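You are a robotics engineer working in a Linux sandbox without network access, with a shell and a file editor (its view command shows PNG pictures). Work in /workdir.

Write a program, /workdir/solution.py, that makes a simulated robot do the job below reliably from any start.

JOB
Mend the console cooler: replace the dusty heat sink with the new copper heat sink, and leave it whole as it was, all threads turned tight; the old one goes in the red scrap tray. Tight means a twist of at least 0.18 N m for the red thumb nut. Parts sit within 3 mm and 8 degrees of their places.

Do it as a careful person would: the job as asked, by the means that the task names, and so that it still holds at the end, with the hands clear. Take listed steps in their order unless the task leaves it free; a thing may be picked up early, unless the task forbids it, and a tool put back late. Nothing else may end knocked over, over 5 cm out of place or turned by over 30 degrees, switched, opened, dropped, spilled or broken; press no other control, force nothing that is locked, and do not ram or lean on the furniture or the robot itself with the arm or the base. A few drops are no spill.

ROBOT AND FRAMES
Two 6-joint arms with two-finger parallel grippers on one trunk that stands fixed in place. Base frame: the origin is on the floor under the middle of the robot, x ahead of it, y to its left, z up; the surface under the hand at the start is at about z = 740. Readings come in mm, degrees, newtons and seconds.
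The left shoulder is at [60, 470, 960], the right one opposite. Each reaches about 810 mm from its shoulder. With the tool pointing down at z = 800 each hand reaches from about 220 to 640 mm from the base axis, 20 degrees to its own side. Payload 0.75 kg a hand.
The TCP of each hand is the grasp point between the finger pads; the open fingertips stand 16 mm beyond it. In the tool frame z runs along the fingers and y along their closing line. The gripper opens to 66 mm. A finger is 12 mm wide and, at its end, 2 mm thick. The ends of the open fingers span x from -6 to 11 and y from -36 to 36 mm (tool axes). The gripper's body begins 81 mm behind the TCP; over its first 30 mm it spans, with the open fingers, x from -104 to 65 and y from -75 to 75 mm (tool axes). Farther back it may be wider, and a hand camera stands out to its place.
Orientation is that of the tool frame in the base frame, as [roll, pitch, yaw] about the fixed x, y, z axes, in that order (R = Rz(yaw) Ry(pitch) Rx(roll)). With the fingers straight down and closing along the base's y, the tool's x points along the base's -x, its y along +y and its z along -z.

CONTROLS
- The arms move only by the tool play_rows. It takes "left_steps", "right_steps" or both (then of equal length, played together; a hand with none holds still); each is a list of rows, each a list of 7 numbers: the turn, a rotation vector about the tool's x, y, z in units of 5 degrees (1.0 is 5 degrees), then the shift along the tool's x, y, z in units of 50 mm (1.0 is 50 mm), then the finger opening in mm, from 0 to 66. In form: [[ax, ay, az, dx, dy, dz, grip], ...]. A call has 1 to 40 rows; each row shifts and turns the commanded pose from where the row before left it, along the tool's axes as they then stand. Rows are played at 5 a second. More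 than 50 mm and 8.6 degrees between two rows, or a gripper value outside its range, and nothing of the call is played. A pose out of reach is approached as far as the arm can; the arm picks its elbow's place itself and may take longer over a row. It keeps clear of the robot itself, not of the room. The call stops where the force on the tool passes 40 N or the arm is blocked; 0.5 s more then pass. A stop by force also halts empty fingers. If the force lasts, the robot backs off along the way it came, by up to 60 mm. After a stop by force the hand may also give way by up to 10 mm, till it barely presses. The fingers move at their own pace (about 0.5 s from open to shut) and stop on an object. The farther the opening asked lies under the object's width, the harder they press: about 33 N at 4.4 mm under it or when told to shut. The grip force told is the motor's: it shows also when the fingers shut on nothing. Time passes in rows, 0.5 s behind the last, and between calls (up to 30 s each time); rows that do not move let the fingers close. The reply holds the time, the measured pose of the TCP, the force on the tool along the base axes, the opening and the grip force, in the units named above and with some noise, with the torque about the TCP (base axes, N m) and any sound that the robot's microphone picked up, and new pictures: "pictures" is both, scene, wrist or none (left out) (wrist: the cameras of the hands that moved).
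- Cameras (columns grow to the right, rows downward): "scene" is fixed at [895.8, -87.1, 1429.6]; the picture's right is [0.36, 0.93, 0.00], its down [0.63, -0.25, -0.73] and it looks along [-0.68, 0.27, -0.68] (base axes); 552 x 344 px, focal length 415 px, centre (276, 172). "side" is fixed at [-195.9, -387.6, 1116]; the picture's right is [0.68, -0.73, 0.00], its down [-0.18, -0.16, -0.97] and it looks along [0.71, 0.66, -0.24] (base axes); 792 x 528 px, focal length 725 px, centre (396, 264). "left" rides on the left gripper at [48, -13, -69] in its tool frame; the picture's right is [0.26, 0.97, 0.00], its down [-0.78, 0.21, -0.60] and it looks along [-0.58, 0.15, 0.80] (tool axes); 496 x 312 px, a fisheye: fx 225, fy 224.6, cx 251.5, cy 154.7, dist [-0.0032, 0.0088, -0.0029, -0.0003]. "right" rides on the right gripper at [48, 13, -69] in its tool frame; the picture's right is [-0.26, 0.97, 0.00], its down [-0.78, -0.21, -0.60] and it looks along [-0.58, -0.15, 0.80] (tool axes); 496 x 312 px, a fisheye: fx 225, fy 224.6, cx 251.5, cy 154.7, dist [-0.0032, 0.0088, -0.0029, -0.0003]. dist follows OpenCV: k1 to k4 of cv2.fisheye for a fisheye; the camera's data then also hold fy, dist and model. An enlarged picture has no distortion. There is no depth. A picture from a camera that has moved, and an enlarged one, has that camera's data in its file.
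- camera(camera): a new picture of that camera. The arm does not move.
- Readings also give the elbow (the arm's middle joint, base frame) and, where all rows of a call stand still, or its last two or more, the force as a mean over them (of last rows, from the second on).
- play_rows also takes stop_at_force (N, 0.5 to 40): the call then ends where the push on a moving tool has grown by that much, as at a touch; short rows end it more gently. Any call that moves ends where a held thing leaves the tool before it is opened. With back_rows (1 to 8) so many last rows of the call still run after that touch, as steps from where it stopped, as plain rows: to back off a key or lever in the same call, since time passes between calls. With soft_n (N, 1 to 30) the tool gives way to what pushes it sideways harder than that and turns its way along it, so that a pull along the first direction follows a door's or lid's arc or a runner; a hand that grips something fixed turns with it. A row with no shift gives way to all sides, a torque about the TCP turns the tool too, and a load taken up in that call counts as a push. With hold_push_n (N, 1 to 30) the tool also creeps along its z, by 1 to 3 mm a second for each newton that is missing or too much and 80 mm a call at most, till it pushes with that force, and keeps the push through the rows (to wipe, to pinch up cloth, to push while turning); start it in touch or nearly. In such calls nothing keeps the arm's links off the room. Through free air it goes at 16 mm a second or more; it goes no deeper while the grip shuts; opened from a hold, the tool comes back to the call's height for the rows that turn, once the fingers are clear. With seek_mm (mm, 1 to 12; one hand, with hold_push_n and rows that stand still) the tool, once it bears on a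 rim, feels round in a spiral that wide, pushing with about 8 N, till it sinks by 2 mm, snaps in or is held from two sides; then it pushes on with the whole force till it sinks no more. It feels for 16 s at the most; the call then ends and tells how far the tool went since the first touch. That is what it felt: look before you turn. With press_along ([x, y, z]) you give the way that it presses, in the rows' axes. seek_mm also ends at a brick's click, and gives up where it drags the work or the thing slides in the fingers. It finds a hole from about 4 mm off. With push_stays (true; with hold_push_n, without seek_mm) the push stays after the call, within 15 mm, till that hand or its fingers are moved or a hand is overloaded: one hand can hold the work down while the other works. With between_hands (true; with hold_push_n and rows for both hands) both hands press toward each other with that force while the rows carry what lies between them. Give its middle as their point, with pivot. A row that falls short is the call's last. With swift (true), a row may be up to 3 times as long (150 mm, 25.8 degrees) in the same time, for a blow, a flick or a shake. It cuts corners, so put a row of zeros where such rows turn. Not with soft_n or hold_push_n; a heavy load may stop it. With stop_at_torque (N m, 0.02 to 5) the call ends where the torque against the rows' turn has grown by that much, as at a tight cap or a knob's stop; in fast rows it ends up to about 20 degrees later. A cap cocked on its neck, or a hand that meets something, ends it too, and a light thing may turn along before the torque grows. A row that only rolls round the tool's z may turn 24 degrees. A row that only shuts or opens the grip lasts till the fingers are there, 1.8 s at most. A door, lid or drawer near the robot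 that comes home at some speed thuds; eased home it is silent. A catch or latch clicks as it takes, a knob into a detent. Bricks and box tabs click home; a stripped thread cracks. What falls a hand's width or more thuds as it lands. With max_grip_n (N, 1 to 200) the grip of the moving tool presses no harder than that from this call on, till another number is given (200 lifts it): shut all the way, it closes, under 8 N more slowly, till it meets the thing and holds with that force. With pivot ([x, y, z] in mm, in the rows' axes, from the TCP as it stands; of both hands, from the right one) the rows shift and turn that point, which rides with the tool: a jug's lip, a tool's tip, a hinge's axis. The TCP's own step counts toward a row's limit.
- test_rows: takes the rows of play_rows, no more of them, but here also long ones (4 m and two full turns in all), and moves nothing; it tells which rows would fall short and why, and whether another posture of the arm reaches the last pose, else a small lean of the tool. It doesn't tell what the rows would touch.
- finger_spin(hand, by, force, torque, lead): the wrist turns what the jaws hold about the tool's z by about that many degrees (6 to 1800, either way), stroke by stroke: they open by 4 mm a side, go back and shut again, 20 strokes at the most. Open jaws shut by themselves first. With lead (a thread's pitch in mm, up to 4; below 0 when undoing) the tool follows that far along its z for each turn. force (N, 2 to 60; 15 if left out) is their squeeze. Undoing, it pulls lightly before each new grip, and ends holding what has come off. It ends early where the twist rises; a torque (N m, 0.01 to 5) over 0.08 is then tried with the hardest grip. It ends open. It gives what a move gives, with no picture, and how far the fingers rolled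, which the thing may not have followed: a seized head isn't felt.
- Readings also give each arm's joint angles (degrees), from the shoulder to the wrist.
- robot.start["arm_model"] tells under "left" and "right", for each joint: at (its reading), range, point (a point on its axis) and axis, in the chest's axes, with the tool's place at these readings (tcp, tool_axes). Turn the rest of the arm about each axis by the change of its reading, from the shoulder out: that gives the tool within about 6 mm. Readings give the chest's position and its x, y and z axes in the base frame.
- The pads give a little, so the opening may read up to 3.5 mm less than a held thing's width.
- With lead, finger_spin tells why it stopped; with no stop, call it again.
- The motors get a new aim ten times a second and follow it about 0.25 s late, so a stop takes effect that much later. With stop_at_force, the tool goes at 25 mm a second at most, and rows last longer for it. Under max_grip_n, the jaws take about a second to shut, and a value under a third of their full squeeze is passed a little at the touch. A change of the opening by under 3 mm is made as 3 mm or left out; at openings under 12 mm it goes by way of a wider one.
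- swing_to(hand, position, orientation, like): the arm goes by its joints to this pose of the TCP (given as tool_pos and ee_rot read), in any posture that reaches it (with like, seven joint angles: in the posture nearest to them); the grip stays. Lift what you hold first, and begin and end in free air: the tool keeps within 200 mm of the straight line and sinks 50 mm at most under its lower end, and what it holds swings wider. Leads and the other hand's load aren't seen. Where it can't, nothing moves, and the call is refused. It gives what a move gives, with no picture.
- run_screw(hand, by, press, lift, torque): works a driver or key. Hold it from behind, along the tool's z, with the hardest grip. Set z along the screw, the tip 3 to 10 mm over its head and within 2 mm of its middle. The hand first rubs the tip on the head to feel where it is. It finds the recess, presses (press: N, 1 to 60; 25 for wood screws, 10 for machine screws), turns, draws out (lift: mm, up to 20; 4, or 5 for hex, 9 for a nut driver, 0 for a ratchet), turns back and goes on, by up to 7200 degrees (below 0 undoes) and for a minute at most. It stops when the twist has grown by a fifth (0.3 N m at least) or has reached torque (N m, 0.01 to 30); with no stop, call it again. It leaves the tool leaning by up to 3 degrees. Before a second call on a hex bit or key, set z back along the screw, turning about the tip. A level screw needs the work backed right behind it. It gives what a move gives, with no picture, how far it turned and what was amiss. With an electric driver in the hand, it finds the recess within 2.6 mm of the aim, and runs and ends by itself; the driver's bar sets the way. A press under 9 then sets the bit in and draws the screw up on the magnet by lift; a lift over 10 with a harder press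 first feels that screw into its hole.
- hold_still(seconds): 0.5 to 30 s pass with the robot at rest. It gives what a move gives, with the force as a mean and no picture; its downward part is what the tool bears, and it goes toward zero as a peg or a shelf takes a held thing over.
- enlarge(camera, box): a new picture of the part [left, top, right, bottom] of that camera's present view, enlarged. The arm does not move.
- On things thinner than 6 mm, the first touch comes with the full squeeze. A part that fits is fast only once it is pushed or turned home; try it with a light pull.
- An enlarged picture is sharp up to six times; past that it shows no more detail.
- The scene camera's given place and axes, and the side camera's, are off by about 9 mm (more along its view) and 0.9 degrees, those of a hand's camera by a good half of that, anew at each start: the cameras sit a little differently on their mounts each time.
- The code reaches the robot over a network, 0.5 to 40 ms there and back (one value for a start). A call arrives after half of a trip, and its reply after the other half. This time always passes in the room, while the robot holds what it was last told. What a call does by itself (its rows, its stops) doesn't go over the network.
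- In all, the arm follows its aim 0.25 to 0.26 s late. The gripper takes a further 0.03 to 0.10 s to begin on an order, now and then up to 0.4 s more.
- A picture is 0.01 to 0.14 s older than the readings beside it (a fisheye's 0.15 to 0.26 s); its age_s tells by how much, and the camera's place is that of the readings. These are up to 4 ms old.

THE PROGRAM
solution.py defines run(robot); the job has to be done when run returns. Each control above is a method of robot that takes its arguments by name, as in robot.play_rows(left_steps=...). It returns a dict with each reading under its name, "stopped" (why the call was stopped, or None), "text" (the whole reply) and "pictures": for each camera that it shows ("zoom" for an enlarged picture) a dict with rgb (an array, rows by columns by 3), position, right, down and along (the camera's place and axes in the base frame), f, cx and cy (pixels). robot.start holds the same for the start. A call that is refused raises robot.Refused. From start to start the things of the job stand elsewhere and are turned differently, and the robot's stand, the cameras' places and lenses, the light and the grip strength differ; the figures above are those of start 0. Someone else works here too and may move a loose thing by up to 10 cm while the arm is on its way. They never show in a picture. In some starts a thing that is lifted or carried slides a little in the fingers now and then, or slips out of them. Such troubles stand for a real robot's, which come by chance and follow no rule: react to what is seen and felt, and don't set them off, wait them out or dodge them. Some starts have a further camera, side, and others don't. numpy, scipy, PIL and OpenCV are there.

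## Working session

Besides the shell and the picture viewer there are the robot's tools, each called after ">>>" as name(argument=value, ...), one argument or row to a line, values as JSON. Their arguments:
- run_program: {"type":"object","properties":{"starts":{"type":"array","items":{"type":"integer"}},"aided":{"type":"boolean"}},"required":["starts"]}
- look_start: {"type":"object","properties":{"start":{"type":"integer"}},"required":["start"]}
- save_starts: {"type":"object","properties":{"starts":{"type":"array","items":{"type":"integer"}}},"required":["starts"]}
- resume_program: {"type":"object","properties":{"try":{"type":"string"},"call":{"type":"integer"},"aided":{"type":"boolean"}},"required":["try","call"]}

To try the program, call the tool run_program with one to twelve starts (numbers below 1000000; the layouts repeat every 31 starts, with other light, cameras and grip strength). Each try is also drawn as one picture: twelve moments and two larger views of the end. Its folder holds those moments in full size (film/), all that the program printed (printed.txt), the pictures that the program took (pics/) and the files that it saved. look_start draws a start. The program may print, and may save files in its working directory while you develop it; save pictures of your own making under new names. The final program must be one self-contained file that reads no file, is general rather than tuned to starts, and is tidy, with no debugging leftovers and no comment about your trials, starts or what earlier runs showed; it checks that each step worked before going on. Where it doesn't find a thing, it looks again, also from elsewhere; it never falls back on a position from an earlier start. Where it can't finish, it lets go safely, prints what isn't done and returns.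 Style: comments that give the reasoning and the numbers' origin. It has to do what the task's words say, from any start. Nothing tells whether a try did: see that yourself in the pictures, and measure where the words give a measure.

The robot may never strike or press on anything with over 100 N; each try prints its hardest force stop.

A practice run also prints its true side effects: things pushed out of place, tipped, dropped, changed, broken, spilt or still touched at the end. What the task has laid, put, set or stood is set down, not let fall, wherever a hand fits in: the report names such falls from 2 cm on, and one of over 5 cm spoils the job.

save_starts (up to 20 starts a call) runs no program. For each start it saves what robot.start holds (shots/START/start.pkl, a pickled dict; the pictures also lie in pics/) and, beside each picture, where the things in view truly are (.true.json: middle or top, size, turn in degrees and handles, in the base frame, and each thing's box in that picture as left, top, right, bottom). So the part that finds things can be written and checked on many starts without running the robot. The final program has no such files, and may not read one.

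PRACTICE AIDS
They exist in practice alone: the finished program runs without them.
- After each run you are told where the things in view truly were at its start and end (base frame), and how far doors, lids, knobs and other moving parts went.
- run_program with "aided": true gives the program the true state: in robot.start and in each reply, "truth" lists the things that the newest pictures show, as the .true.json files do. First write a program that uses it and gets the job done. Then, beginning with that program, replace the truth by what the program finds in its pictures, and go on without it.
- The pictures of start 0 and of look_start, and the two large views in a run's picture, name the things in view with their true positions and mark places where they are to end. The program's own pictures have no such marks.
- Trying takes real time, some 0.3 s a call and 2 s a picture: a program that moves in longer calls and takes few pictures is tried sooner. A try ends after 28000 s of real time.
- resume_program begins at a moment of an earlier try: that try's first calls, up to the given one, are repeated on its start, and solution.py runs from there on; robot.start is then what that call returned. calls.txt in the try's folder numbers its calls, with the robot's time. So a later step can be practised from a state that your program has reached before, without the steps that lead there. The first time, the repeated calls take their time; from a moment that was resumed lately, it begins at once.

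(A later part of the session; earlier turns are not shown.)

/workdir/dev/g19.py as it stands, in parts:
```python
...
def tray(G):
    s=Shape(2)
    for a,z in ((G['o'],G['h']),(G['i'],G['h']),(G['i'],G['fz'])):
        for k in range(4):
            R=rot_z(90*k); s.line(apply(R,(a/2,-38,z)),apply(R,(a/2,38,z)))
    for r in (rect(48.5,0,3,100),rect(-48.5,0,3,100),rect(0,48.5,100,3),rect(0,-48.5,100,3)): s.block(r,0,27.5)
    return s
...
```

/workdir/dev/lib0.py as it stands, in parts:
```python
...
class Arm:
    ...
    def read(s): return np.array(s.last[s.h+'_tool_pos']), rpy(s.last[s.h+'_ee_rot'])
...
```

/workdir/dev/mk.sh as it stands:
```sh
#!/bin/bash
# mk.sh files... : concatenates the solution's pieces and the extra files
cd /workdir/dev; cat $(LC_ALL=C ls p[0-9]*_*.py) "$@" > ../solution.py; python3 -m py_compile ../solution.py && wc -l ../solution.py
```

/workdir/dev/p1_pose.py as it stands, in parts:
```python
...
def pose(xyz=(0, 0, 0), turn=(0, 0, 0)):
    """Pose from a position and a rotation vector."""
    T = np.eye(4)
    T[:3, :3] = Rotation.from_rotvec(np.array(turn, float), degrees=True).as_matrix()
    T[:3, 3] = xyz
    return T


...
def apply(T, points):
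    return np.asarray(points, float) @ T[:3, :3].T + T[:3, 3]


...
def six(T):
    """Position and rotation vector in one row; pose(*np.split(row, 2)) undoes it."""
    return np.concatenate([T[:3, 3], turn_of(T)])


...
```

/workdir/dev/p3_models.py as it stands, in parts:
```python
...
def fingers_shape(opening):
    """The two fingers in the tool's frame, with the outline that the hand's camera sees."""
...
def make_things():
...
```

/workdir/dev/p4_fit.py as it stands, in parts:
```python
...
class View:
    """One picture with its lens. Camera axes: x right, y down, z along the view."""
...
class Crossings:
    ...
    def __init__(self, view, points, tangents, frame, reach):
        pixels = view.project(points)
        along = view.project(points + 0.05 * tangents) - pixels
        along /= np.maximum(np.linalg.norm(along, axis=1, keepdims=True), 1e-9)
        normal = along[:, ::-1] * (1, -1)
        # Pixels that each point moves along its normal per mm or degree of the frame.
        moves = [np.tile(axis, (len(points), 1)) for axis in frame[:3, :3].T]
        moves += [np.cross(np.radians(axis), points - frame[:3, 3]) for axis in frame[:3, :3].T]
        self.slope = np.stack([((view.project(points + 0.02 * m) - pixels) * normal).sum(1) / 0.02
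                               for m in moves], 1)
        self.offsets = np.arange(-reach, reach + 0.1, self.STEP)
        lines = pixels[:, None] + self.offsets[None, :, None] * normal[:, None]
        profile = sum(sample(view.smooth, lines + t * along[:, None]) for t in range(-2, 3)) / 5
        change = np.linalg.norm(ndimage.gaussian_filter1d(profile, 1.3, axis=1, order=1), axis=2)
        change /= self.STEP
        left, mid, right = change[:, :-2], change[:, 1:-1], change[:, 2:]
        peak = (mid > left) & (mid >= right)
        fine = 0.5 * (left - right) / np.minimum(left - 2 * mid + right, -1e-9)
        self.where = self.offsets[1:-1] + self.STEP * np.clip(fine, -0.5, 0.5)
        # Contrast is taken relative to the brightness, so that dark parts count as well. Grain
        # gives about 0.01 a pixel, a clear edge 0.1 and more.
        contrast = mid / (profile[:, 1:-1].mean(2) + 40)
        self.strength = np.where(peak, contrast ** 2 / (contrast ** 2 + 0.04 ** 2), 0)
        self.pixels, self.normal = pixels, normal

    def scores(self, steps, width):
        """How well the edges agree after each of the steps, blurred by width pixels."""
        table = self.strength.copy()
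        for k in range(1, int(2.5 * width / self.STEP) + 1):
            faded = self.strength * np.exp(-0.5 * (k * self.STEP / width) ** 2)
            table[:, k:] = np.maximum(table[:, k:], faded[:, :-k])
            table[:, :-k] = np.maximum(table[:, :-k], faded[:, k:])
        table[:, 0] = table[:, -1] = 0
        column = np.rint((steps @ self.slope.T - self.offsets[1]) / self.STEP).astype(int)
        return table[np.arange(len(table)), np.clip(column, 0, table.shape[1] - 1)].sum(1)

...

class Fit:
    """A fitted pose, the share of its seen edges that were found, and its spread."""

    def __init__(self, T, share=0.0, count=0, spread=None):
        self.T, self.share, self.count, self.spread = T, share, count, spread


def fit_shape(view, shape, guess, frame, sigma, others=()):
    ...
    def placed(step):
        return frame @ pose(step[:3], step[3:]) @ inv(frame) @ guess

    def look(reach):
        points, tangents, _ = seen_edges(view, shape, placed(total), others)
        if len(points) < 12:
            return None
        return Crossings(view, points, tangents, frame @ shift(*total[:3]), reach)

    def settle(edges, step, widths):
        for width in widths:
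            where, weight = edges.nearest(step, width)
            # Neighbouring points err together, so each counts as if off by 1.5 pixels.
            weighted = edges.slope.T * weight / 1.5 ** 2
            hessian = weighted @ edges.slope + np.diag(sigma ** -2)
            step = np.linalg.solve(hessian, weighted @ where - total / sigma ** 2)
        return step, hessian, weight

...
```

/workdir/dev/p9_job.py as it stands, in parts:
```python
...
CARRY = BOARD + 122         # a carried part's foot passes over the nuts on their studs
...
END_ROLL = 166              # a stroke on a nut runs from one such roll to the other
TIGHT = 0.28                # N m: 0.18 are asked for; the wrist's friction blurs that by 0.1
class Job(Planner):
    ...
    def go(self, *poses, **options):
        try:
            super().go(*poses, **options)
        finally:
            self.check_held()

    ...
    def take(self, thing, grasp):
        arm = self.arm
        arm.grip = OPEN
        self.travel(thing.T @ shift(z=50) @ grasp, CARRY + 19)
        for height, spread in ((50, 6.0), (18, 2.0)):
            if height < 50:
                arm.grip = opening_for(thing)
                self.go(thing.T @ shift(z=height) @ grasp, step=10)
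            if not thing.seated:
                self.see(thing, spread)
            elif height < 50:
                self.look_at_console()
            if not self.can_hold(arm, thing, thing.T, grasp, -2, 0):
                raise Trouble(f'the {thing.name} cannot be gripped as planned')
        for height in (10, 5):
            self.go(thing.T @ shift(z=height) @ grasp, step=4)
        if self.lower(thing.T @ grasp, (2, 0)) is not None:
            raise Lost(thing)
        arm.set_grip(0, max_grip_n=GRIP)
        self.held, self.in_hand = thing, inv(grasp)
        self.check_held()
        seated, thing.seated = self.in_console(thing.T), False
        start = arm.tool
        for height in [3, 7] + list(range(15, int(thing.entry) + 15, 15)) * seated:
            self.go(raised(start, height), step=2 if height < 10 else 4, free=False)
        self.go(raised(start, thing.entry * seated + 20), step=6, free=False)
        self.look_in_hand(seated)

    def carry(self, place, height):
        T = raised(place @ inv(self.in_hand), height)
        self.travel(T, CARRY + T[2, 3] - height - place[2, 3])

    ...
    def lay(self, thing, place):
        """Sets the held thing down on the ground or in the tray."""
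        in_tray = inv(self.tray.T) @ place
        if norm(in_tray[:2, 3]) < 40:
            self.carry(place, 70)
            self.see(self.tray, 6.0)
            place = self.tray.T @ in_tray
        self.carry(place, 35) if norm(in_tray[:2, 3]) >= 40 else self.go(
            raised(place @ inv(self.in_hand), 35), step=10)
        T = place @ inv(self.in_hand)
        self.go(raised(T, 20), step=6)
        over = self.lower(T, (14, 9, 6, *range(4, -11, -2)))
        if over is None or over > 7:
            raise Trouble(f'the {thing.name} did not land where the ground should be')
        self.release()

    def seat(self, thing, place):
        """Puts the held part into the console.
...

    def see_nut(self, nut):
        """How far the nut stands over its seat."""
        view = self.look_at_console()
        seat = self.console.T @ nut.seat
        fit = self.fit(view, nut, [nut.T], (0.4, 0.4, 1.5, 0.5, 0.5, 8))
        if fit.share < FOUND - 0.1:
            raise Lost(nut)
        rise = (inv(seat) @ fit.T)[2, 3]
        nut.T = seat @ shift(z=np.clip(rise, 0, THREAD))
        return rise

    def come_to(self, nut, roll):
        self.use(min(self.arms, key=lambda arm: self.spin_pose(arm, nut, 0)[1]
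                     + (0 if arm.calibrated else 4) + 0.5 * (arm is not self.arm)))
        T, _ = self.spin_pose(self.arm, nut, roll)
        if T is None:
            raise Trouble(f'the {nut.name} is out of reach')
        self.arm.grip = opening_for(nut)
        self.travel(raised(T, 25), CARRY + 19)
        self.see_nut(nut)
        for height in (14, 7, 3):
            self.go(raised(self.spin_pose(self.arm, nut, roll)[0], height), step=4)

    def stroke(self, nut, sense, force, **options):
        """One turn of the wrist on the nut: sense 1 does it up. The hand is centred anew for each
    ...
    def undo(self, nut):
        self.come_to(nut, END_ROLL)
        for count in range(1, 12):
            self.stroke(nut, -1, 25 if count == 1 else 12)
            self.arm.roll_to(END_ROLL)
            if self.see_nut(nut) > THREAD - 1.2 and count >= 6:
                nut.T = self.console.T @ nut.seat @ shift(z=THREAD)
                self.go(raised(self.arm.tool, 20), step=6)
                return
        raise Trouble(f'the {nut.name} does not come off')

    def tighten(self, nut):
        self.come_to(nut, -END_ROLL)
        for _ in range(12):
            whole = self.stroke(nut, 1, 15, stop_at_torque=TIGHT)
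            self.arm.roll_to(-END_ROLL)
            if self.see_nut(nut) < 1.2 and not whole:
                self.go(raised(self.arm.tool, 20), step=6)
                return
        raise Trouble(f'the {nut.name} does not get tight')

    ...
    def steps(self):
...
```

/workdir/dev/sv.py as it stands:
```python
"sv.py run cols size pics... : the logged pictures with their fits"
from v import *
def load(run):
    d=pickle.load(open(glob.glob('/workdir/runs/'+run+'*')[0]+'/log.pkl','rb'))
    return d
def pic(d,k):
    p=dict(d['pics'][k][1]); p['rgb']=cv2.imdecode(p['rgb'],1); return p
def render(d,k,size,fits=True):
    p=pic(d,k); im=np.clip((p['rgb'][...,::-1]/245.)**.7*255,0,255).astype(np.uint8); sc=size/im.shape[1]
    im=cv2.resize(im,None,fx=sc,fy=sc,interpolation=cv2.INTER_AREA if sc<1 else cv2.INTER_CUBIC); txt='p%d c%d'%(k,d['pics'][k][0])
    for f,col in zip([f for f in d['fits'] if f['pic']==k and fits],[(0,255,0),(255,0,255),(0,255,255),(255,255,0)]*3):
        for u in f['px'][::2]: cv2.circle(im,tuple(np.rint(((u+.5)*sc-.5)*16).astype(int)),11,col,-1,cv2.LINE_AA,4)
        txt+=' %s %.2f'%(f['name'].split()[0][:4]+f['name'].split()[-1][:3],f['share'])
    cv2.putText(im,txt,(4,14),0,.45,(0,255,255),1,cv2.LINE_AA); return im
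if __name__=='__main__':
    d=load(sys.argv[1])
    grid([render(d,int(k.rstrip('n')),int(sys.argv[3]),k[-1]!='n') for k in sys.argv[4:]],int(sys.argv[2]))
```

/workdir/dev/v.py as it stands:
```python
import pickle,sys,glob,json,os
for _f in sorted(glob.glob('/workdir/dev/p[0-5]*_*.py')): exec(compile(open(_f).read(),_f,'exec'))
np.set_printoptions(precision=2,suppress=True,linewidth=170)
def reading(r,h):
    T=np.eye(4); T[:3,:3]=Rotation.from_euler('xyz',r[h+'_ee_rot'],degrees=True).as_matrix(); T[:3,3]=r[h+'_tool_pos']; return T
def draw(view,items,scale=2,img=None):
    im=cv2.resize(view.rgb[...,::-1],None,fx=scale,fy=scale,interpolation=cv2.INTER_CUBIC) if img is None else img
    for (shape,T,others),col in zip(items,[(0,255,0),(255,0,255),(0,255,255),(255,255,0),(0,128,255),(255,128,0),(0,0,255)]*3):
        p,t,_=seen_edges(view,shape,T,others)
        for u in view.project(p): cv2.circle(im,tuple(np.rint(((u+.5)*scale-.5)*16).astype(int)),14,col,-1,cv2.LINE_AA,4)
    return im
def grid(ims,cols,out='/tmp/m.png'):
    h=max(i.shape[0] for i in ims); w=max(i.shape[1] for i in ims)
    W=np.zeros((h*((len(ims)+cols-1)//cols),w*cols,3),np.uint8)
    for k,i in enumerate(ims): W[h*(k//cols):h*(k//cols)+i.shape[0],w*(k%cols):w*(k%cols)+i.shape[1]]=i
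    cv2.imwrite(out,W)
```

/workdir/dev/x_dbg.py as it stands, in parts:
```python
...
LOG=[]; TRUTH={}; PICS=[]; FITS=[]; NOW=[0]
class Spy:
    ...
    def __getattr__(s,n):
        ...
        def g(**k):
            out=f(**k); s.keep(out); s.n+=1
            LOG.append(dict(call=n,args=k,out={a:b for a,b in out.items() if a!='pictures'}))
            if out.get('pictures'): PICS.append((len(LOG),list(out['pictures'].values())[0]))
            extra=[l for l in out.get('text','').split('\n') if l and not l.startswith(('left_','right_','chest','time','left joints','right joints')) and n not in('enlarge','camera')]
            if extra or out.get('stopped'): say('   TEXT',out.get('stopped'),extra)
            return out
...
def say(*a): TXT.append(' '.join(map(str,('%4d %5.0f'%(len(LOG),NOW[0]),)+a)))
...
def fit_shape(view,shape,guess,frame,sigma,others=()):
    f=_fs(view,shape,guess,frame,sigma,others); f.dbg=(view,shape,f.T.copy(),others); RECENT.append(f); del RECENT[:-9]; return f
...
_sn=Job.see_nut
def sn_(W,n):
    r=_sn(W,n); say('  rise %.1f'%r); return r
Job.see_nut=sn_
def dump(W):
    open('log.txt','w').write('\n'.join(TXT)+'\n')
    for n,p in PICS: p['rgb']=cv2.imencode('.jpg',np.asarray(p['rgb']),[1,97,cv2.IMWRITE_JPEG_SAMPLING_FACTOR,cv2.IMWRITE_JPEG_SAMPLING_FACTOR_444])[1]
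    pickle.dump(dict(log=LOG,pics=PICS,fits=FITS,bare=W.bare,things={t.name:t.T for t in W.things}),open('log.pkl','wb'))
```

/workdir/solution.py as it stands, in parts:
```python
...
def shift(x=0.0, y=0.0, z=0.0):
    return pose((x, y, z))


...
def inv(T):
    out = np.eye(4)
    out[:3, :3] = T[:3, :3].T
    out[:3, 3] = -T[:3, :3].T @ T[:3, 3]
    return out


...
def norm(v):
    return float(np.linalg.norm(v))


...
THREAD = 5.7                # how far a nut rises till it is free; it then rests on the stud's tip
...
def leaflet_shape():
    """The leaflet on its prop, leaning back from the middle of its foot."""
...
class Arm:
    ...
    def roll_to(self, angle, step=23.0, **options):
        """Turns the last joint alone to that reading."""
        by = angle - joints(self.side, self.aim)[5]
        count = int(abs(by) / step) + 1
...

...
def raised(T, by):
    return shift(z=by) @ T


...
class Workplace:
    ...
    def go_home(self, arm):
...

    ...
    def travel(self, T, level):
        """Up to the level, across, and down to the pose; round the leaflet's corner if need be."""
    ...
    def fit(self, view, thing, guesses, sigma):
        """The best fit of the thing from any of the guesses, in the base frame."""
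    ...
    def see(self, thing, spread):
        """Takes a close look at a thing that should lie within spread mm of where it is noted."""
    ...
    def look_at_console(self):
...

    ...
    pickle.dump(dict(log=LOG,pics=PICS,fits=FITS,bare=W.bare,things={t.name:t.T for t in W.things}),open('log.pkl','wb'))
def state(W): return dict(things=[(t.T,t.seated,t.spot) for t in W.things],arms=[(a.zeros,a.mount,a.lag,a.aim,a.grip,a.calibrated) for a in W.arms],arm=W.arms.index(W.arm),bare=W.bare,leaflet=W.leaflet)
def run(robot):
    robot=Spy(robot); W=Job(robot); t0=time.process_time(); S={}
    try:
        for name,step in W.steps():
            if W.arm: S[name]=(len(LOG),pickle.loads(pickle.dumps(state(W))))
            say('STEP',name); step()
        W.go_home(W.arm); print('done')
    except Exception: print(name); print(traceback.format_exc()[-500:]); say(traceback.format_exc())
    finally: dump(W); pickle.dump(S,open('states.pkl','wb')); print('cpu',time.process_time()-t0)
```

```bash
cd /workdir; head -5 runs/017_start0/calls.txt | cut -c1-200; tail -3 runs/017_start0/calls.txt | cut -c1-200; cd dev
cat > e9.py <<'E'
RESUME=None
#RESUME#
def state(W): return dict(things=[(t.T,t.seated,t.spot) for t in W.things],arms=[(a.zeros,a.mount,a.lag,a.aim,a.grip,a.calibrated) for a in W.arms],arm=W.arms.index(W.arm),bare=W.bare,leaflet=W.leaflet)
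def restore(W,s):
    for t,v in zip(W.things,s['things']): t.T,t.seated,t.spot=v
    for a,v in zip(W.arms,s['arms']): a.zeros,a.mount,a.lag,a.aim,a.grip,a.calibrated=v
    W.arm=W.arms[s['arm']]; W.bare=s['bare']; W.leaflet=s['leaflet']; W.fixtures.append((leaflet_shape(),W.leaflet))
def run(robot):
    import zlib,base64
    robot=Spy(robot); t0=time.process_time(); first=None; n0=0
    if RESUME:
        first,n0,s,pics=pickle.loads(zlib.decompress(base64.b64decode(RESUME)))
        robot.start=dict(robot.start,pictures={k:dict(p,rgb=np.zeros(p['rgb'],np.uint8)) for k,p in pics.items()})
    S={'pics':{k:dict(p,rgb=np.asarray(p['rgb']).shape) for k,p in robot.start['pictures'].items()}}
    W=Job(robot)
    if RESUME: restore(W,s)
    try:
        for name,step in W.steps():
            if first and name!=first: continue
            first=None
            if W.arm: S[name]=(n0+len(LOG),pickle.loads(pickle.dumps(state(W))))
            say('STEP',name); step()
        W.go_home(W.arm); print('done')
    except Exception: print(name); print(traceback.format_exc()[-300:]); say(traceback.format_exc())
    finally: dump(W); pickle.dump(S,open('states.pkl','wb')); print('cpu',time.process_time()-t0)
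E
cat > res.py <<'E'
"res.py run stepword : builds solution.py for resume_program"
import sys,pickle,glob,zlib,base64,os
d=glob.glob('/workdir/runs/'+sys.argv[1]+'*')[0]; S=pickle.load(open(d+'/states.pkl','rb'))
name=[k for k in S if sys.argv[2] in k][0]; n,s=S[name]
b=base64.b64encode(zlib.compress(pickle.dumps((name,n,s,S['pics'])))).decode()
open('/tmp/e9r.py','w').write(open(sys.argv[3] if len(sys.argv)>3 else 'e9.py').read().replace('#RESUME#','RESUME=%r'%b))
os.system('./mk.sh x_dbg.py /tmp/e9r.py'); print(os.path.basename(d),name,'call',n)
E
python3 - <<'E'
s=open('p9_job.py').read()
s=s.replace('''        for height in [3, 7] + list(range(15, int(thing.entry) + 15, 15)) * seated:
            self.go(raised(start, height), step=2 if height < 10 else 4, free=False)
        self.go(raised(start, thing.entry * seated + 20), step=6, free=False)
''','''        free = thing.entry if seated else 0
        for height in (3, 7, *np.arange(15, free + 15, 15)):
            self.go(raised(start, height), step=2 if height < 10 else 4, free=False)
        self.go(raised(start, free + 20), step=6, free=False)
''')
s=s.replace('''        if norm(in_tray[:2, 3]) < 40:
            self.carry(place, 70)
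            self.see(self.tray, 6.0)
            place = self.tray.T @ in_tray
        self.carry(place, 35) if norm(in_tray[:2, 3]) >= 40 else self.go(
            raised(place @ inv(self.in_hand), 35), step=10)
        T = place @ inv(self.in_hand)
        self.go(raised(T, 20), step=6)
''','''        self.carry(place, 60)
        if norm(in_tray[:2, 3]) < 40:
            self.see(self.tray, 6.0)
            place = self.tray.T @ in_tray
        T = place @ inv(self.in_hand)
        for height in (35, 20):
            self.go(raised(T, height), step=8)
''')
s=s.replace('''        self.come_to(nut, END_ROLL)
        for count in range(1, 12):
            self.stroke(nut, -1, 25 if count == 1 else 12)
            self.arm.roll_to(END_ROLL)
            if self.see_nut(nut) > THREAD - 1.2 and count >= 6:
                nut.T = self.console.T @ nut.seat @ shift(z=THREAD)
''','''        self.come_to(nut, END_ROLL)
        start, high = self.see_nut(nut), 0
        for count in range(14):
            self.stroke(nut, -1, 12 if count else 25)
            self.arm.roll_to(END_ROLL)
            high += self.see_nut(nut, start) > THREAD - 1.6
            if high == 3:
                nut.T = self.console.T @ nut.seat @ shift(z=THREAD)
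''')
s=s.replace('''    def see_nut(self, nut):
        """How far the nut stands over its seat."""''','''    def see_nut(self, nut, bias=0.0):
        """How far the nut stands over its seat."""''')
s=s.replace('''        fit = self.fit(view, nut, [nut.T], (0.4, 0.4, 1.5, 0.5, 0.5, 8))''','''        fit = self.fit(view, nut, [raised(nut.T, bias)], (0.4, 0.4, 1.5, 0.5, 0.5, 8))''')
s=s.replace("rise = (inv(seat) @ fit.T)[2, 3]\n","rise = (inv(seat) @ fit.T)[2, 3] - bias\n")
s=s.replace('''        self.come_to(nut, -END_ROLL)
        for _ in range(12):
            whole = self.stroke(nut, 1, 15, stop_at_torque=TIGHT)
            self.arm.roll_to(-END_ROLL)
            if self.see_nut(nut) < 1.2 and not whole:''','''        self.come_to(nut, -END_ROLL)
        bias = self.see_nut(nut) - THREAD
        for _ in range(12):
            whole = self.stroke(nut, 1, 15, stop_at_torque=TIGHT)
            self.arm.roll_to(-END_ROLL)
            if self.see_nut(nut, bias) < 1.5 and not whole:''')
s=s.replace('''        self.travel(raised(T, 25), CARRY + 19)
        self.see_nut(nut)
''','''        self.travel(raised(T, 25), CARRY + 19)
        self.look_at_console()
''')
open('p9_job.py','w').write(s)
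s=open('x_dbg.py').read()
s=s.replace("def sn_(W,n):\n    r=_sn(W,n)","def sn_(W,n,*a):\n    r=_sn(W,n,*a)")
s=s[:s.index('def state(W)')] if 'def state(W)' in s else s
s+='''_sg=Arm.set_grip
def sg_(a,o,**k):
    r=_sg(a,o,**k)
    if o==0: say('  grip %.1f'%a.opening,a.reply[a.side+'_gripper_force'],a.reply[a.side+'_force'])
    return r
Arm.set_grip=sg_
_go=Job.go
def go_(W,*p,**k):
    try: _go(W,*p,**k)
    finally:
        if k.get('free') is False: say('  lift miss',(W.arm.tool-p[-1])[:3,3].round(1),W.arm.reply[W.arm.side+'_force'],W.arm.opening)
Job.go=go_
_rt=Arm.roll_to
def rt_(a,*p,**k):
    r=_rt(a,*p,**k)
    if a.grip==0: say('  rolled to %.0f'%a.read_q[5],a.opening,a.reply[a.side+'_wrist_torque'],a.reply[a.side+'_force'])
    return r
Arm.roll_to=rt_
'''
open('x_dbg.py','w').write(s)
E
./mk.sh x_dbg.py e9.py
```

```text
1 2.2 s play_rows
2 6.0 s play_rows
3 7.1 s play_rows
4 7.1 s camera
5 9.2 s play_rows
140 225.8 s play_rows
141 226.7 s play_rows
142 228.3 s play_rows
1694 ../solution.py
```

>>> run_program(
  starts=[0],
  aided=true,
)

```text
start 0: the program ran to its end; ended at 465 s after 316 calls; force stops 0; side effects: console fan is still touched; picture: runs/018_start0/film.png
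truly, at the start (base frame, mm): open games console middle [369.0, 101.0, 801.0], turned -86.0 degrees; copper heat sink middle [449.0, -75.0, 768.0], turned -17.0 degrees; blue air collar middle [374.0, 102.0, 813.0], turned -86.0 degrees; processor fan middle [374.0, 102.0, 822.0], turned -86.0 degrees; clamp bar middle [374.0, 102.0, 834.0], turned -86.0 degrees; red thumb nut middle [371.0, 149.0, 846.0], turned -86.0 degrees; red thumb nut middle [377.0, 54.0, 846.0], turned -86.0 degrees; dusty heat sink middle [374.0, 102.0, 787.0], turned -86.0 degrees; scrap tray top [416.0, 305.0, 756.0], turned -91.0 degrees; beige job board middle [356.0, 62.0, 746.0], turned -91.0 degrees; console cooler leaflet middle [635.0, 13.0, 873.0], turned -102.0 degrees; red scrap tray middle [416.0, 305.0, 766.0], turned -91.0 degrees
truly, at the end (base frame, mm): open games console middle [367.0, 103.0, 801.0], turned -86.0 degrees; copper heat sink middle [449.0, -75.0, 768.0], turned -17.0 degrees; blue air collar middle [371.0, 104.0, 813.0], turned -86.0 degrees; processor fan middle [371.0, 105.0, 848.0], turned -87.0 degrees; clamp bar middle [609.0, 331.0, 744.0], turned 89.0 degrees; red thumb nut middle [528.0, 212.0, 747.0], turned -122.0 degrees; red thumb nut middle [306.0, 327.0, 759.0], turned 62.0 degrees; dusty heat sink middle [372.0, 103.0, 787.0], turned -86.0 degrees; scrap tray top [416.0, 306.0, 756.0], turned -91.0 degrees; beige job board middle [356.0, 62.0, 746.0], turned -91.0 degrees; red scrap tray middle [416.0, 306.0, 766.0], turned -91.0 degrees; console cooler leaflet middle [635.0, 13.0, 873.0], turned -102.0 degrees
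Trying again: the console is not where it was
take off the fan
86, in take
    self.look_in_hand(seated)
    ~~~~~~~~~~~~~~~~~^^^^^^^^
  File "solution.py", line 1355, in look_in_hand
    self.see_console(view)
    ~~~~~~~~~~~~~~~~^^^^^^
  File "solution.py", line 969, in see_console
    raise Lost(self.console)
<run_path>.Lost: the console is not where it was

cpu 27.876373734
```

```bash
cd /workdir; grep -v "joints allow" runs/018_start0/log.txt | sed -n '22,400p' | grep -v "fit p.* console 0.[6-9]" | cut -c1-170
```

```text
  66   104   grip 26.8 22.3 [7.2, -7.8, 0.0]
  67   108   rolled to -165 26.4 [-0.18, -0.22, -0.02] [1.2, -1.8, -0.1]
  71   113   fit p22 first thumb nut 0.62 195 moved [ 0.3 -0.2 -0.6 -0.1 -0.1 -0. ]
  71   113   rise -0.6
  75   118   grip 26.8 10.1 [4.4, -6.0, -1.0]
  76   121   rolled to -165 26.8 [-0.08, -0.18, -0.1] [1.1, -2.0, 2.1]
  80   127   fit p23 first thumb nut 0.62 196 moved [ 0.3 -0.2  0.5 -0.1 -0.  -0. ]
  80   127   rise 0.5
  83   130   grip 26.8 9.8 [-2.3, 3.0, 1.8]
  84   134   rolled to -166 26.8 [-0.04, -0.1, -0.07] [0.2, 0.1, 6.4]
  88   140   fit p24 first thumb nut 0.62 195 moved [ 0.1 -0.4  0.7 -0.1 -0.1 -0. ]
  88   140   rise 1.2
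  90   142   grip 26.6 9.9 [-0.5, -0.7, -3.1]
  91   146   rolled to -166 26.6 [0.07, 0.01, -0.07] [0.8, -0.6, 0.2]
  95   151   fit p25 first thumb nut 0.59 198 moved [ 0.1 -0.4  0.9 -0.2  0.1  0. ]
  95   151   rise 2.2
  99   156   grip 26.8 10.0 [1.7, -2.0, 3.2]
 100   159   rolled to -166 26.6 [-0.2, -0.21, -0.04] [-2.4, 2.9, 5.5]
 104   165   fit p26 first thumb nut 0.46 196 moved [-0.3 -0.7  1.3  0.1 -0.   0. ]
 104   165   rise 3.5
 107   168   grip 26.6 9.5 [-1.3, 1.2, 2.5]
 108   172   rolled to -166 26.6 [0.13, 0.09, -0.04] [-3.0, 2.9, 5.8]
 112   177   fit p27 first thumb nut 0.56 196 moved [-0.1 -0.4  0.4  0.1  0.3  0. ]
 112   177   rise 3.9
 117   183   grip 26.6 9.6 [-0.2, 1.0, 0.7]
 118   186   rolled to -166 26.6 [-0.02, -0.17, -0.06] [-4.0, 5.0, 1.5]
 122   192   fit p28 first thumb nut 0.48 195 moved [-0.2 -0.4  1.   0.2 -0.  -0. ]
 122   192   rise 4.9
 125   195   grip 26.8 10.2 [8.1, -9.1, -0.4]
 126   199   rolled to -166 26.8 [0.04, -0.02, -0.04] [6.3, -7.3, -0.4]
 130   204   fit p29 first thumb nut 0.59 196 moved [-0.  -0.3 -0.3 -0.1 -0.  -0. ]
 130   204   rise 4.6
 135   209   grip 26.8 9.2 [-4.7, 3.8, 0.1]
 136   213   rolled to -167 26.8 [-0.02, -0.05, -0.02] [-0.7, 1.5, 0.5]
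 140   219   fit p30 first thumb nut 0.60 195 moved [ 0.4 -0.1 -0.1  0.1 -0.1 -0. ]
 140   219   rise 4.5
 141   220 STEP take off the first thumb nut
 141   220   plan first thumb nut left lean 0 [529. 208. 740.] 164 True
 149   233   lower None 2:2.6(0.3,-0.8)4 0:-0.0(-0.5,0.7)2
 150   234   grip 26.4 18.0 [-3.4, 2.4, 1.8]
 151   235   lift miss [ 0.1  0.3 -2.1] [0.6, -1.3, -6.4] 26.4
 152   237   lift miss [-0.6  0.2 -1.7] [1.0, 0.0, -6.6] 26.4
 153   238   lift miss [-1.2  1.  -1.5] [-0.4, 0.5, -6.4] 26.4
 154   239   lift miss [-0.3  0.2 -2.1] [0.9, -0.2, -6.0] 26.4
 156   240   held p32 first thumb nut 0.63 158 moved [-0.1  0.1  0.5 -2.1  3.5  0. ]
 167   255   lower -0.5 14:13.6(-0.5,-0.4)3 9:8.3(-1.0,-0.1)3 6:3.0(-1.7,0.3)3 4:1.9(-1.4,-0.2)-4 2:1.6(-0.2,-0.9)-3 0:-0.2(-0.4,-0.8)4 -2:-0.5(-0.1,-0.9)11 -4:-0.4(0.0,-
 169   258 STEP undo the second thumb nut
 177   266   fit p34 second thumb nut 0.62 195 moved [-0.1  0.  -0.9  0.2 -0.1 -0. ]
 177   266   rise -0.9
 182   271   grip 26.2 23.0 [-0.1, -0.2, -1.0]
 183   274   rolled to -166 26.2 [0.26, -0.15, -0.07] [1.5, -0.7, -0.3]
 187   280   fit p35 second thumb nut 0.63 198 moved [-0.1 -0.2  0.2  0.3 -0.1 -0. ]
 187   280   rise 0.2
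 191   284   grip 26.6 9.9 [-6.8, 9.9, -0.4]
 192   288   rolled to -166 26.6 [0.2, 0.05, -0.03] [1.1, -1.0, 5.8]
 196   294   fit p36 second thumb nut 0.57 193 moved [-0.3 -0.2  0.8  0.3 -0.1 -0. ]
 196   294   rise 0.9
 199   297   grip 26.6 9.5 [4.4, -6.5, -0.3]
 200   301   rolled to -166 26.6 [0.26, 0.04, -0.02] [6.3, -12.0, -2.7]
 204   307   fit p37 second thumb nut 0.62 195 moved [-0.2 -0.2  1.1  0.2 -0.1 -0. ]
 204   307   rise 2.0
 209   312   grip 26.6 9.8 [0.5, -2.5, -2.0]
 210   315   rolled to -166 26.6 [0.23, 0.12, -0.01] [3.6, -7.2, 0.5]
 214   321   fit p38 second thumb nut 0.64 196 moved [-0.4 -0.2  1.   0.3 -0.1 -0. ]
 214   321   rise 3.1
 217   324   grip 26.8 10.1 [2.4, -1.8, -2.5]
 218   328   rolled to -166 26.6 [-0.17, -0.22, -0.04] [-0.1, -0.2, 0.0]
 222   334   fit p39 second thumb nut 0.60 196 moved [ 0.  -0.2  1.8  0.1 -0.1 -0. ]
 222   334   rise 4.9
 225   337   grip 26.8 10.2 [-3.0, 3.4, 3.7]
 226   341   rolled to -166 26.6 [-0.09, -0.13, -0.09] [2.4, -1.5, 7.2]
 230   347   fit p40 second thumb nut 0.61 192 moved [-0.2 -0.1  0.9  0.  -0.  -0. ]
 230   347   rise 5.8
 235   352   grip 26.8 9.9 [2.7, -3.0, 4.7]
 236   355   rolled to -167 26.8 [-0.17, -0.09, -0.01] [1.2, -0.8, 6.0]
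 240   361   fit p41 second thumb nut 0.61 195 moved [-0.  -0.1 -0.2  0.2 -0.1 -0. ]
 240   361   rise 5.5
 241   362 STEP take off the second thumb nut
 241   362   plan second thumb nut left lean 0 [307. 326. 752.] -91 True
 249   374   lower None 2:1.2(-0.2,-0.1)3 0:-0.2(-1.4,-0.6)-2
 250   376   grip 27.0 19.0 [3.7, -4.3, -0.5]
 251   377   lift miss [-0.2 -0.  -0.2] [-0.7, 1.6, -4.8] 27.0
 252   378   lift miss [-0.5  0.3 -2.5] [1.1, -0.5, -5.9] 27.0
 253   379   lift miss [-1.1  1.1 -2.8] [0.1, -0.8, -5.6] 27.0
 254   380   lift miss [-1.4  0.8 -2. ] [0.3, -1.4, -5.6] 27.0
 256   382   held p43 second thumb nut 0.63 167 moved [-0.3  0.   0.5 -2.6  3.7 -0. ]
 267   395   lower -1.6 14:13.7(0.6,-0.3)4 9:8.8(0.7,-0.1)2 6:5.6(-0.3,0.4)4 4:4.0(-0.8,0.8)4 2:0.8(-0.8,1.2)3 0:-0.2(-0.5,-0.8)8 -2:-1.6(-0.1,-1.2)14 -4:-1.3(0.3,-2.5)-4
 269   398 STEP take off the clamp bar
 269   398   plan clamp bar left lean 0 [611. 326. 740.] 89 True
 277   407   lower None 2:2.0(0.1,-0.2)1 0:-0.4(-0.5,-0.5)-2
 278   409   grip 15.2 19.6 [3.8, -5.3, -0.8]
 279   410   lift miss [ 0.6 -0.5  0.6] [-0.6, 1.4, -5.3] 15.2
 280   411   lift miss [ 0.   0.3 -2.8] [9.1, -10.5, -4.6] 15.2
 281   412   lift miss [ 0.8 -0.  -2. ] [0.3, -1.0, -5.7] 15.2
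 282   413   lift miss [-0.5  0.3 -2. ] [0.8, 0.1, -5.8] 15.2
 283   414   lift miss [ 3.7  3.4 -0.5] [2.4, -0.7, -5.3] 15.2
 285   415   held p45 clamp bar 0.80 163 moved [-0.6  0.1  0.7  0.1  0.2  0.2]
 298   438   lower -0.5 14:11.5(-1.2,0.0)2 9:7.9(0.3,4.7)2 6:4.4(-0.8,-0.1)2 4:2.1(-2.6,0.6)1 2:-0.1(-3.8,0.5)2 0:-0.7(-3.1,0.4)3 -2:-0.7(-2.6,0.3)5 -4:-0.5(-1.6,0.6)8 -6
 300   441 STEP take off the fan
 300   441   plan fan left lean 0 [298. 262. 752.] -91 True
 309   458   lower None 2:1.5(0.3,1.6)3 0:1.1(-1.5,0.5)1
 310   460   grip 49.2 19.3 [-5.8, 8.3, 0.8]
 311   461   lift miss [-1.6  1.  -1.9] [0.4, -0.1, -4.8] 49.2
 312   462   lift miss [-0.4  1.2 -3.1] [0.4, -1.0, -5.9] 49.2
 313   463   lift miss [-1.   2.7 -3.6] [-0.3, 0.0, -6.7] 49.2
 314   464   lift miss [-1.6  1.6 -3.1] [0.1, 0.0, -6.0] 49.2
 316   465   held p47 fan 0.79 335 moved [-2.1  0.3  1.1  1.1  0.2  0.4]
 316   465   fit p47 console 0.47 326 moved [ 1.1 -3.2 -2.  -0.3 -0.1 -1.5]
 316   465   fit p47 console 0.26 377 moved [-1.4 -9.1 -4.2 -0.4  0.2 -5.9]
 316   465 Traceback (most recent call last):
  File "solution.py", line 1691, in run
    say('STEP',name); step()
                      ~~~~^^
  File "solution.py", line 1569, in <lambda>
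    yield f'take off the {part.name}', lambda: self.transfer(part)
                                               ~~~~~~~~~~~~~^^^^^^
  File "solution.py", line 1473, in transfer
    self.recover(trouble)
    ~~~~~~~~~~~~^^^^^^^^^
  File "solution.py", line 1478, in recover
    raise trouble
  File "solution.py", line 1463, in transfer
    self.take(thing, grasp)
    ~~~~~~~~~^^^^^^^^^^^^^^
  File "solution.py", line 1386, in take
    self.look_in_hand(seated)
    ~~~~~~~~~~~~~~~~~^^^^^^^^
  File "solution.py", line 1355, in look_in_hand
    self.see_console(view)
    ~~~~~~~~~~~~~~~~^^^^^^
  File "solution.py", line 969, in see_console
    raise Lost(self.console)
<run_path>.Lost: the console is not where it was
```

```bash
cd /workdir; grep -v "joints allow" runs/018_start0/log.txt | sed -n '17,22p'; cd dev; python3 sv.py 018 3 520 32 43 45 44 46 47
```

```text
  54    85 STEP undo the first thumb nut
  57    96   fit p20 console 0.90 563 moved [-0.4 -0.4  0.   0.   0.   0. ]
  62   100   fit p21 console 0.86 460 moved [ 0.   0.1 -0.3  0.  -0.1 -0. ]
  62   100   fit p21 first thumb nut 0.56 195 moved [ 0.4  0.2 -0.   0.1 -0.1 -0. ]
  62   100   rise -0.0
  66   104   grip 26.8 22.3 [7.2, -7.8, 0.0]
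```

View /tmp/m.png

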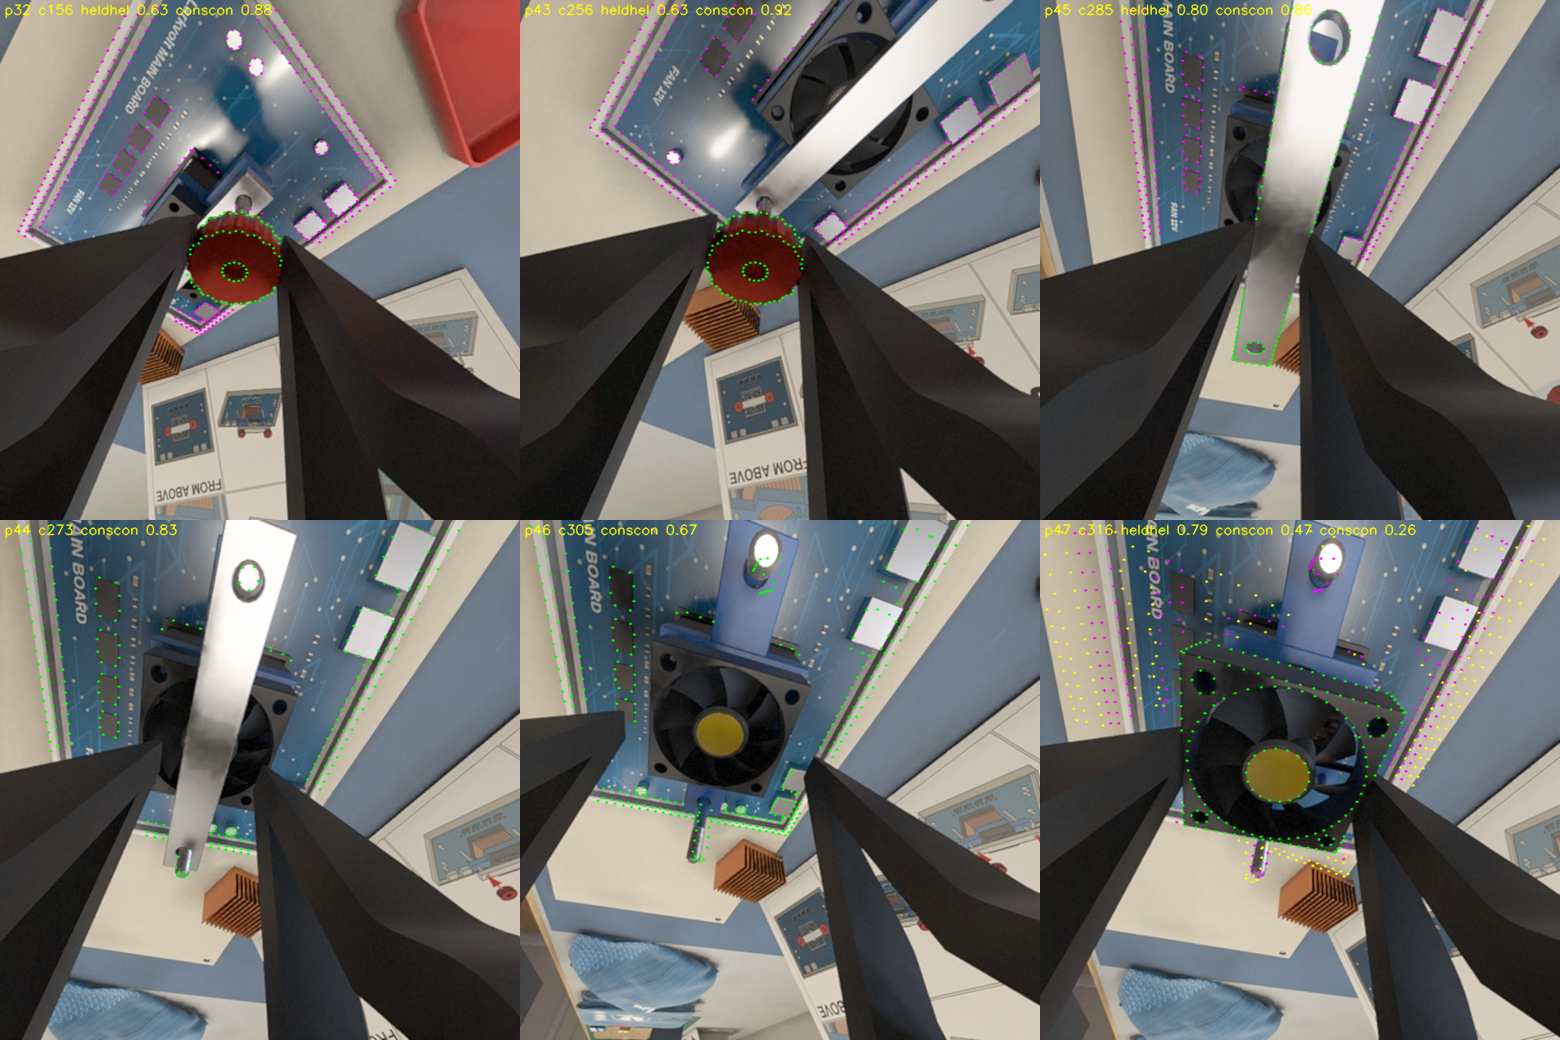

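```bash
cd /workdir/dev; grep "p46" ../runs/018_start0/log.txt; cp p4_fit.py old_p4.py
python3 - <<'E'
s=open('p4_fit.py').read()
a=s.index('    def scores(self, steps, width):'); b=s.index('class Fit:')
s=s[:a]+'''    def spread(self, width):
        """For every offset along each normal, the edge that draws it most, and how much."""
        self.draw, self.source = self.strength.copy(), self.where.copy()
        for k in range(1, int(2.5 * width / self.STEP) + 1):
            faded = self.strength * np.exp(-0.5 * (k * self.STEP / width) ** 2)
            for to, origin in ((np.s_[:, k:], np.s_[:, :-k]), (np.s_[:, :-k], np.s_[:, k:])):
                better = faded[origin] > self.draw[to]
                np.copyto(self.draw[to], faded[origin], where=better)
                np.copyto(self.source[to], self.where[origin], where=better)
        self.draw[:, 0] = self.draw[:, -1] = 0

    def cells(self, steps):
        """Where in these tables each point lies after each of the steps."""
        rows, columns = self.draw.shape
        column = np.rint((steps @ self.slope.T - self.offsets[1]) / self.STEP).astype(int)
        return np.clip(column, 0, columns - 1) + columns * np.arange(rows)


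'''+s[b:]
a=s.index('    def settle(edges, step, widths):')
s=s[:a]+'''    def best(edges, steps, count):
        score = edges.draw.take(edges.cells(steps)).sum(1) - (((total + steps) / sigma) ** 2).sum(1)
        return steps[np.argsort(-score)[:count]]

    def settle(edges, steps):
        # Neighbouring points err together, so each counts as if off by 1.5 pixels.
        cells = edges.cells(steps)
        weight, slope = edges.draw.take(cells) / 1.5 ** 2, edges.slope
        hessian = (weight @ (slope[:, :, None] * slope[:, None]).reshape(-1, 36)).reshape(-1, 6, 6)
        pull = (weight * edges.source.take(cells)) @ slope - total / sigma ** 2
        return np.linalg.solve(hessian + np.diag(sigma ** -2), pull[..., None])[..., 0]

    edges = look(2)
    if edges is None:
        return Fit(guess)
    blur = float(np.median(np.linalg.norm(edges.slope * sigma, axis=1)))
    for share in (1.0, 0.4, 0.0, 0.0):
        edges = look(np.clip(3.5 * blur * share, 6, 70))
        if edges is None:
            return Fit(guess)
        scatter, steps = sigma * share, np.zeros((1, 6))
        for width in np.geomspace(max(0.3 * blur * share, 1.2), 0.9, 5 if share else 2):
            edges.spread(width)
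            if share:
                noise = random.normal(size=(2, 1200, 6))
                steps = np.vstack([steps, steps[random.integers(len(steps), size=1200)]
                                   + scatter * noise[0], sigma * share * noise[1]])
            steps = settle(edges, settle(edges, best(edges, steps, 150)))
            steps, scatter = np.unique(steps.round(2), axis=0), 0.6 * scatter
        step = best(edges, steps, 1)
        total = total + step[0]
    weight = edges.draw.take(edges.cells(step))
    return Fit(placed(total), float(weight.mean()), weight.size)
'''
s=s.replace('''    """A fitted pose, the share of its seen edges that were found, and its spread."""

    def __init__(self, T, share=0.0, count=0, spread=None):
        self.T, self.share, self.count, self.spread = T, share, count, spread''','''    """A fitted pose, and the share of its seen edge points that were found."""

    def __init__(self, T, share=0.0, count=0):
        self.T, self.share, self.count = T, share, count''')
s=s.replace("        self.pixels, self.normal = pixels, normal\n","")
open('p4_fit.py','w').write(s)
E
cat > h1.py <<'E'
"console fits of a logged run, from perturbed guesses: old against new search"
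from sv import *
import time
new=fit_shape; ns=dict(globals()); exec(open('old_p4.py').read(),ns); old=ns['fit_shape']
run=sys.argv[1]; d=load(run); S=pickle.load(open(glob.glob('/workdir/runs/'+run+'*')[0]+'/states.pkl','rb')); S.pop('pics')
things=make_things(); con=things[1]; rng=np.random.default_rng(1)
res={'old':[],'new':[]}; tt={'old':0,'new':0}
for k in map(int,sys.argv[2:]):
    f=[f for f in d['fits'] if f['pic']==k and f['name']=='console'][0]; v=View(pic(d,k)); call=d['pics'][k][0]
    st=[s for n,s in S.values() if n<=call][-1]; hand=inv(f['mount'])
    others=[(fingers_shape(f['opening']),hand,1.5)]
    held=[g for g in d['fits'] if g['pic']==k and g['name']=='held']
    name=[nm for nm,(n,s) in S.items() if n<=call][-1]
    for t,(T,seated,_) in zip(things[2:],st['things'][2:]):
        if held and t.name in name: others.append((t.shape,held[0]['T'],1.5))
        else: others.append((t.shape,inv(f['pose'])@T,0))
    sig=np.array((3,3,1.5,.4,.4,1.5)); G=inv(f['pose'])@st['things'][1][0]
    out={}
    guesses=[G@pose(*np.split(rng.normal(size=6)*sig*.6,2)) for _ in range(8)]
    for nm,fn in (('old',old),('new',new)):
        t0=time.time(); out[nm]=[fn(v,con.shape,g,g@shift(z=21),sig,others) for g in guesses]; tt[nm]+=time.time()-t0
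    B=max(out['new'],key=lambda f:f.share)
    print(k,'%.2f'%B.share,six(inv(G)@B.T),*[nm+' '+' '.join('%.1f'%norm((apply(o.T,(48,0,98))-apply(B.T,(48,0,98)))) for o in out[nm]) for nm in out])
print(tt)
E
python3 h1.py 018 20 21 22 25 28 31 32 34 42 43 44 45 46 47
```

```text
 305   454   fit p46 console 0.67 586 moved [ 2.9 -0.7 -2.3 -0.8 -0.1 -0.6]
20 0.90 [-0.37 -0.38  0.03  0.04  0.03  0.02] old 0.1 0.0 0.0 0.0 0.0 0.1 0.1 0.0 new 0.1 0.0 0.0 0.0 0.0 0.1 0.1 0.0
21 0.85 [-0.32 -0.3  -0.22  0.03 -0.05  0.02] old 0.0 0.1 0.0 0.1 0.1 0.1 0.0 0.1 new 0.0 0.1 0.0 0.1 0.1 0.1 0.1 0.1
22 0.85 [-0.02 -0.29 -0.16  0.06 -0.1   0.01] old 0.0 0.0 0.0 0.0 0.1 0.1 0.1 0.1 new 0.0 0.0 0.0 0.0 0.1 0.1 0.1 0.0
25 0.79 [-1.54 -0.99 -0.42  0.04  0.03  0.64] old 0.0 0.1 0.1 0.1 0.0 0.1 0.1 0.1 new 0.0 0.1 0.0 0.1 0.0 0.1 0.1 0.1
28 0.76 [-1.36 -0.77 -0.17  0.    0.02  0.62] old 0.2 0.1 0.1 0.1 0.1 0.1 0.0 0.0 new 0.2 0.1 0.1 0.1 0.0 0.1 0.0 0.1
31 0.87 [ 0.4   0.64  0.18 -0.12  0.06 -0.05] old 0.0 0.1 0.1 0.1 0.1 0.4 0.2 0.1 new 0.0 0.1 0.1 0.2 0.1 0.3 0.2 0.1
32 0.88 [ 0.21  0.74  0.24 -0.01  0.07 -0.05] old 0.0 0.1 0.2 0.0 0.1 0.2 0.1 0.2 new 0.0 0.1 0.2 0.0 0.1 0.2 0.1 0.2
34 0.83 [ 0.48 -0.89 -0.51  0.42 -0.18  0.06] old 0.1 0.1 0.3 0.2 0.1 0.2 0.3 0.1 new 0.1 0.0 0.4 0.2 0.1 0.2 0.3 0.1
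42 0.87 [-0.04  0.63  0.47 -0.34  0.21  0.11] old 0.1 0.2 0.0 0.1 0.0 0.2 0.1 0.2 new 0.1 0.1 0.0 0.1 0.0 0.2 0.1 0.2
43 0.91 [ 0.04  0.73  0.43 -0.41  0.18  0.03] old 0.0 0.0 0.1 0.2 0.2 0.2 0.1 0.1 new 0.0 0.0 0.1 0.2 0.2 0.2 0.1 0.1
44 0.82 [ 0.47 -0.31 -0.5   0.13 -0.02 -0.01] old 0.0 0.0 0.0 0.1 0.0 0.0 0.0 0.0 new 0.1 0.0 0.0 0.1 0.0 0.0 0.0 0.0
45 0.89 [ 0.12  0.28 -0.5  -0.2  -0.04 -0.01] old 0.0 0.5 0.2 0.4 0.4 0.3 0.5 0.2 new 0.0 0.5 0.2 0.4 0.4 0.3 0.5 0.3
46 0.67 [ 3.1  -0.73 -2.34 -0.72  0.04 -0.6 ] old 1.9 2.0 1.9 0.6 1.8 0.0 3.1 1.9 new 0.0 0.2 0.6 1.9 0.5 0.5 1.7 0.3
47 0.71 [ 0.94 -0.58 -2.7   0.32 -0.01 -0.63] old 0.1 0.3 0.4 0.1 0.1 0.1 2.1 0.1 new 0.1 0.0 0.7 0.1 1.7 0.6 2.1 0.1
{'old': 9.094501733779907, 'new': 17.6767840385437}
```

```bash
cd /workdir/dev; cat > h2.py <<'E'
from sv import *
run='018'; d=load(run); S=pickle.load(open(glob.glob('/workdir/runs/'+run+'*')[0]+'/states.pkl','rb')); S.pop('pics')
things=make_things(); con=things[1]; ims=[]
for k in (44,45,46,47):
    f=[f for f in d['fits'] if f['pic']==k and f['name']=='console'][0]; v=View(pic(d,k)); call=d['pics'][k][0]
    st=[s for n,s in S.values() if n<=call][-1]; hand=inv(f['mount'])
    others=[(fingers_shape(f['opening']),hand,1.5)]
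    held=[g for g in d['fits'] if g['pic']==k and g['name']=='held']
    name=[nm for nm,(n,s) in S.items() if n<=call][-1]
    for t,(T,seated,_) in zip(things[2:],st['things'][2:]):
        if held and t.name in name: others.append((t.shape,held[0]['T'],1.5))
        else: others.append((t.shape,inv(f['pose'])@T,0))
    G=inv(f['pose'])@st['things'][1][0]
    B=fit_shape(v,con.shape,G,G@shift(z=21),(4,4,4,2,2,2),others)
    print(k,B.share,six(inv(G)@B.T), d['log'][call-2]['out']['left_joint angles'],d['log'][call-3]['out']['left_joint angles'], d['pics'][k][1].get('age_s'))
    if k>45: ims.append(draw(v,[(con.shape,B.T,others)],780/v.rgb.shape[1]))
grid(ims,2)
E
python3 h2.py
```

```text
44 0.8180041909217834 [ 0.48 -0.3  -0.52  0.14 -0.02 -0.01] [50.9, 33.0, 0.0, 79.7, -3.7, 68.5, -34.5] [50.9, 33.0, 0.0, 79.5, -3.7, 68.7, -34.5] 0.225
45 0.889676570892334 [ 0.11  0.29 -0.51 -0.25 -0.02 -0.01] [50.6, 30.8, 0.0, 78.6, -3.3, 71.1, -34.9] [50.6, 30.8, 0.0, 78.6, -3.3, 71.1, -34.9] 0.239
46 0.6668285727500916 [ 3.   -0.55 -2.42 -1.23 -0.11 -0.73] [51.0, 34.3, 0.0, 80.3, -3.3, 65.9, -34.3] [51.0, 34.2, 0.0, 80.3, -3.3, 66.0, -34.3] 0.233
47 0.6915838718414307 [-0.74 -0.61 -2.7   0.38 -0.03 -0.68] [51.0, 34.1, 0.0, 79.1, -2.8, 68.7, -35.7] [51.0, 34.1, 0.0, 79.2, -2.8, 68.7, -35.7] 0.239
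```

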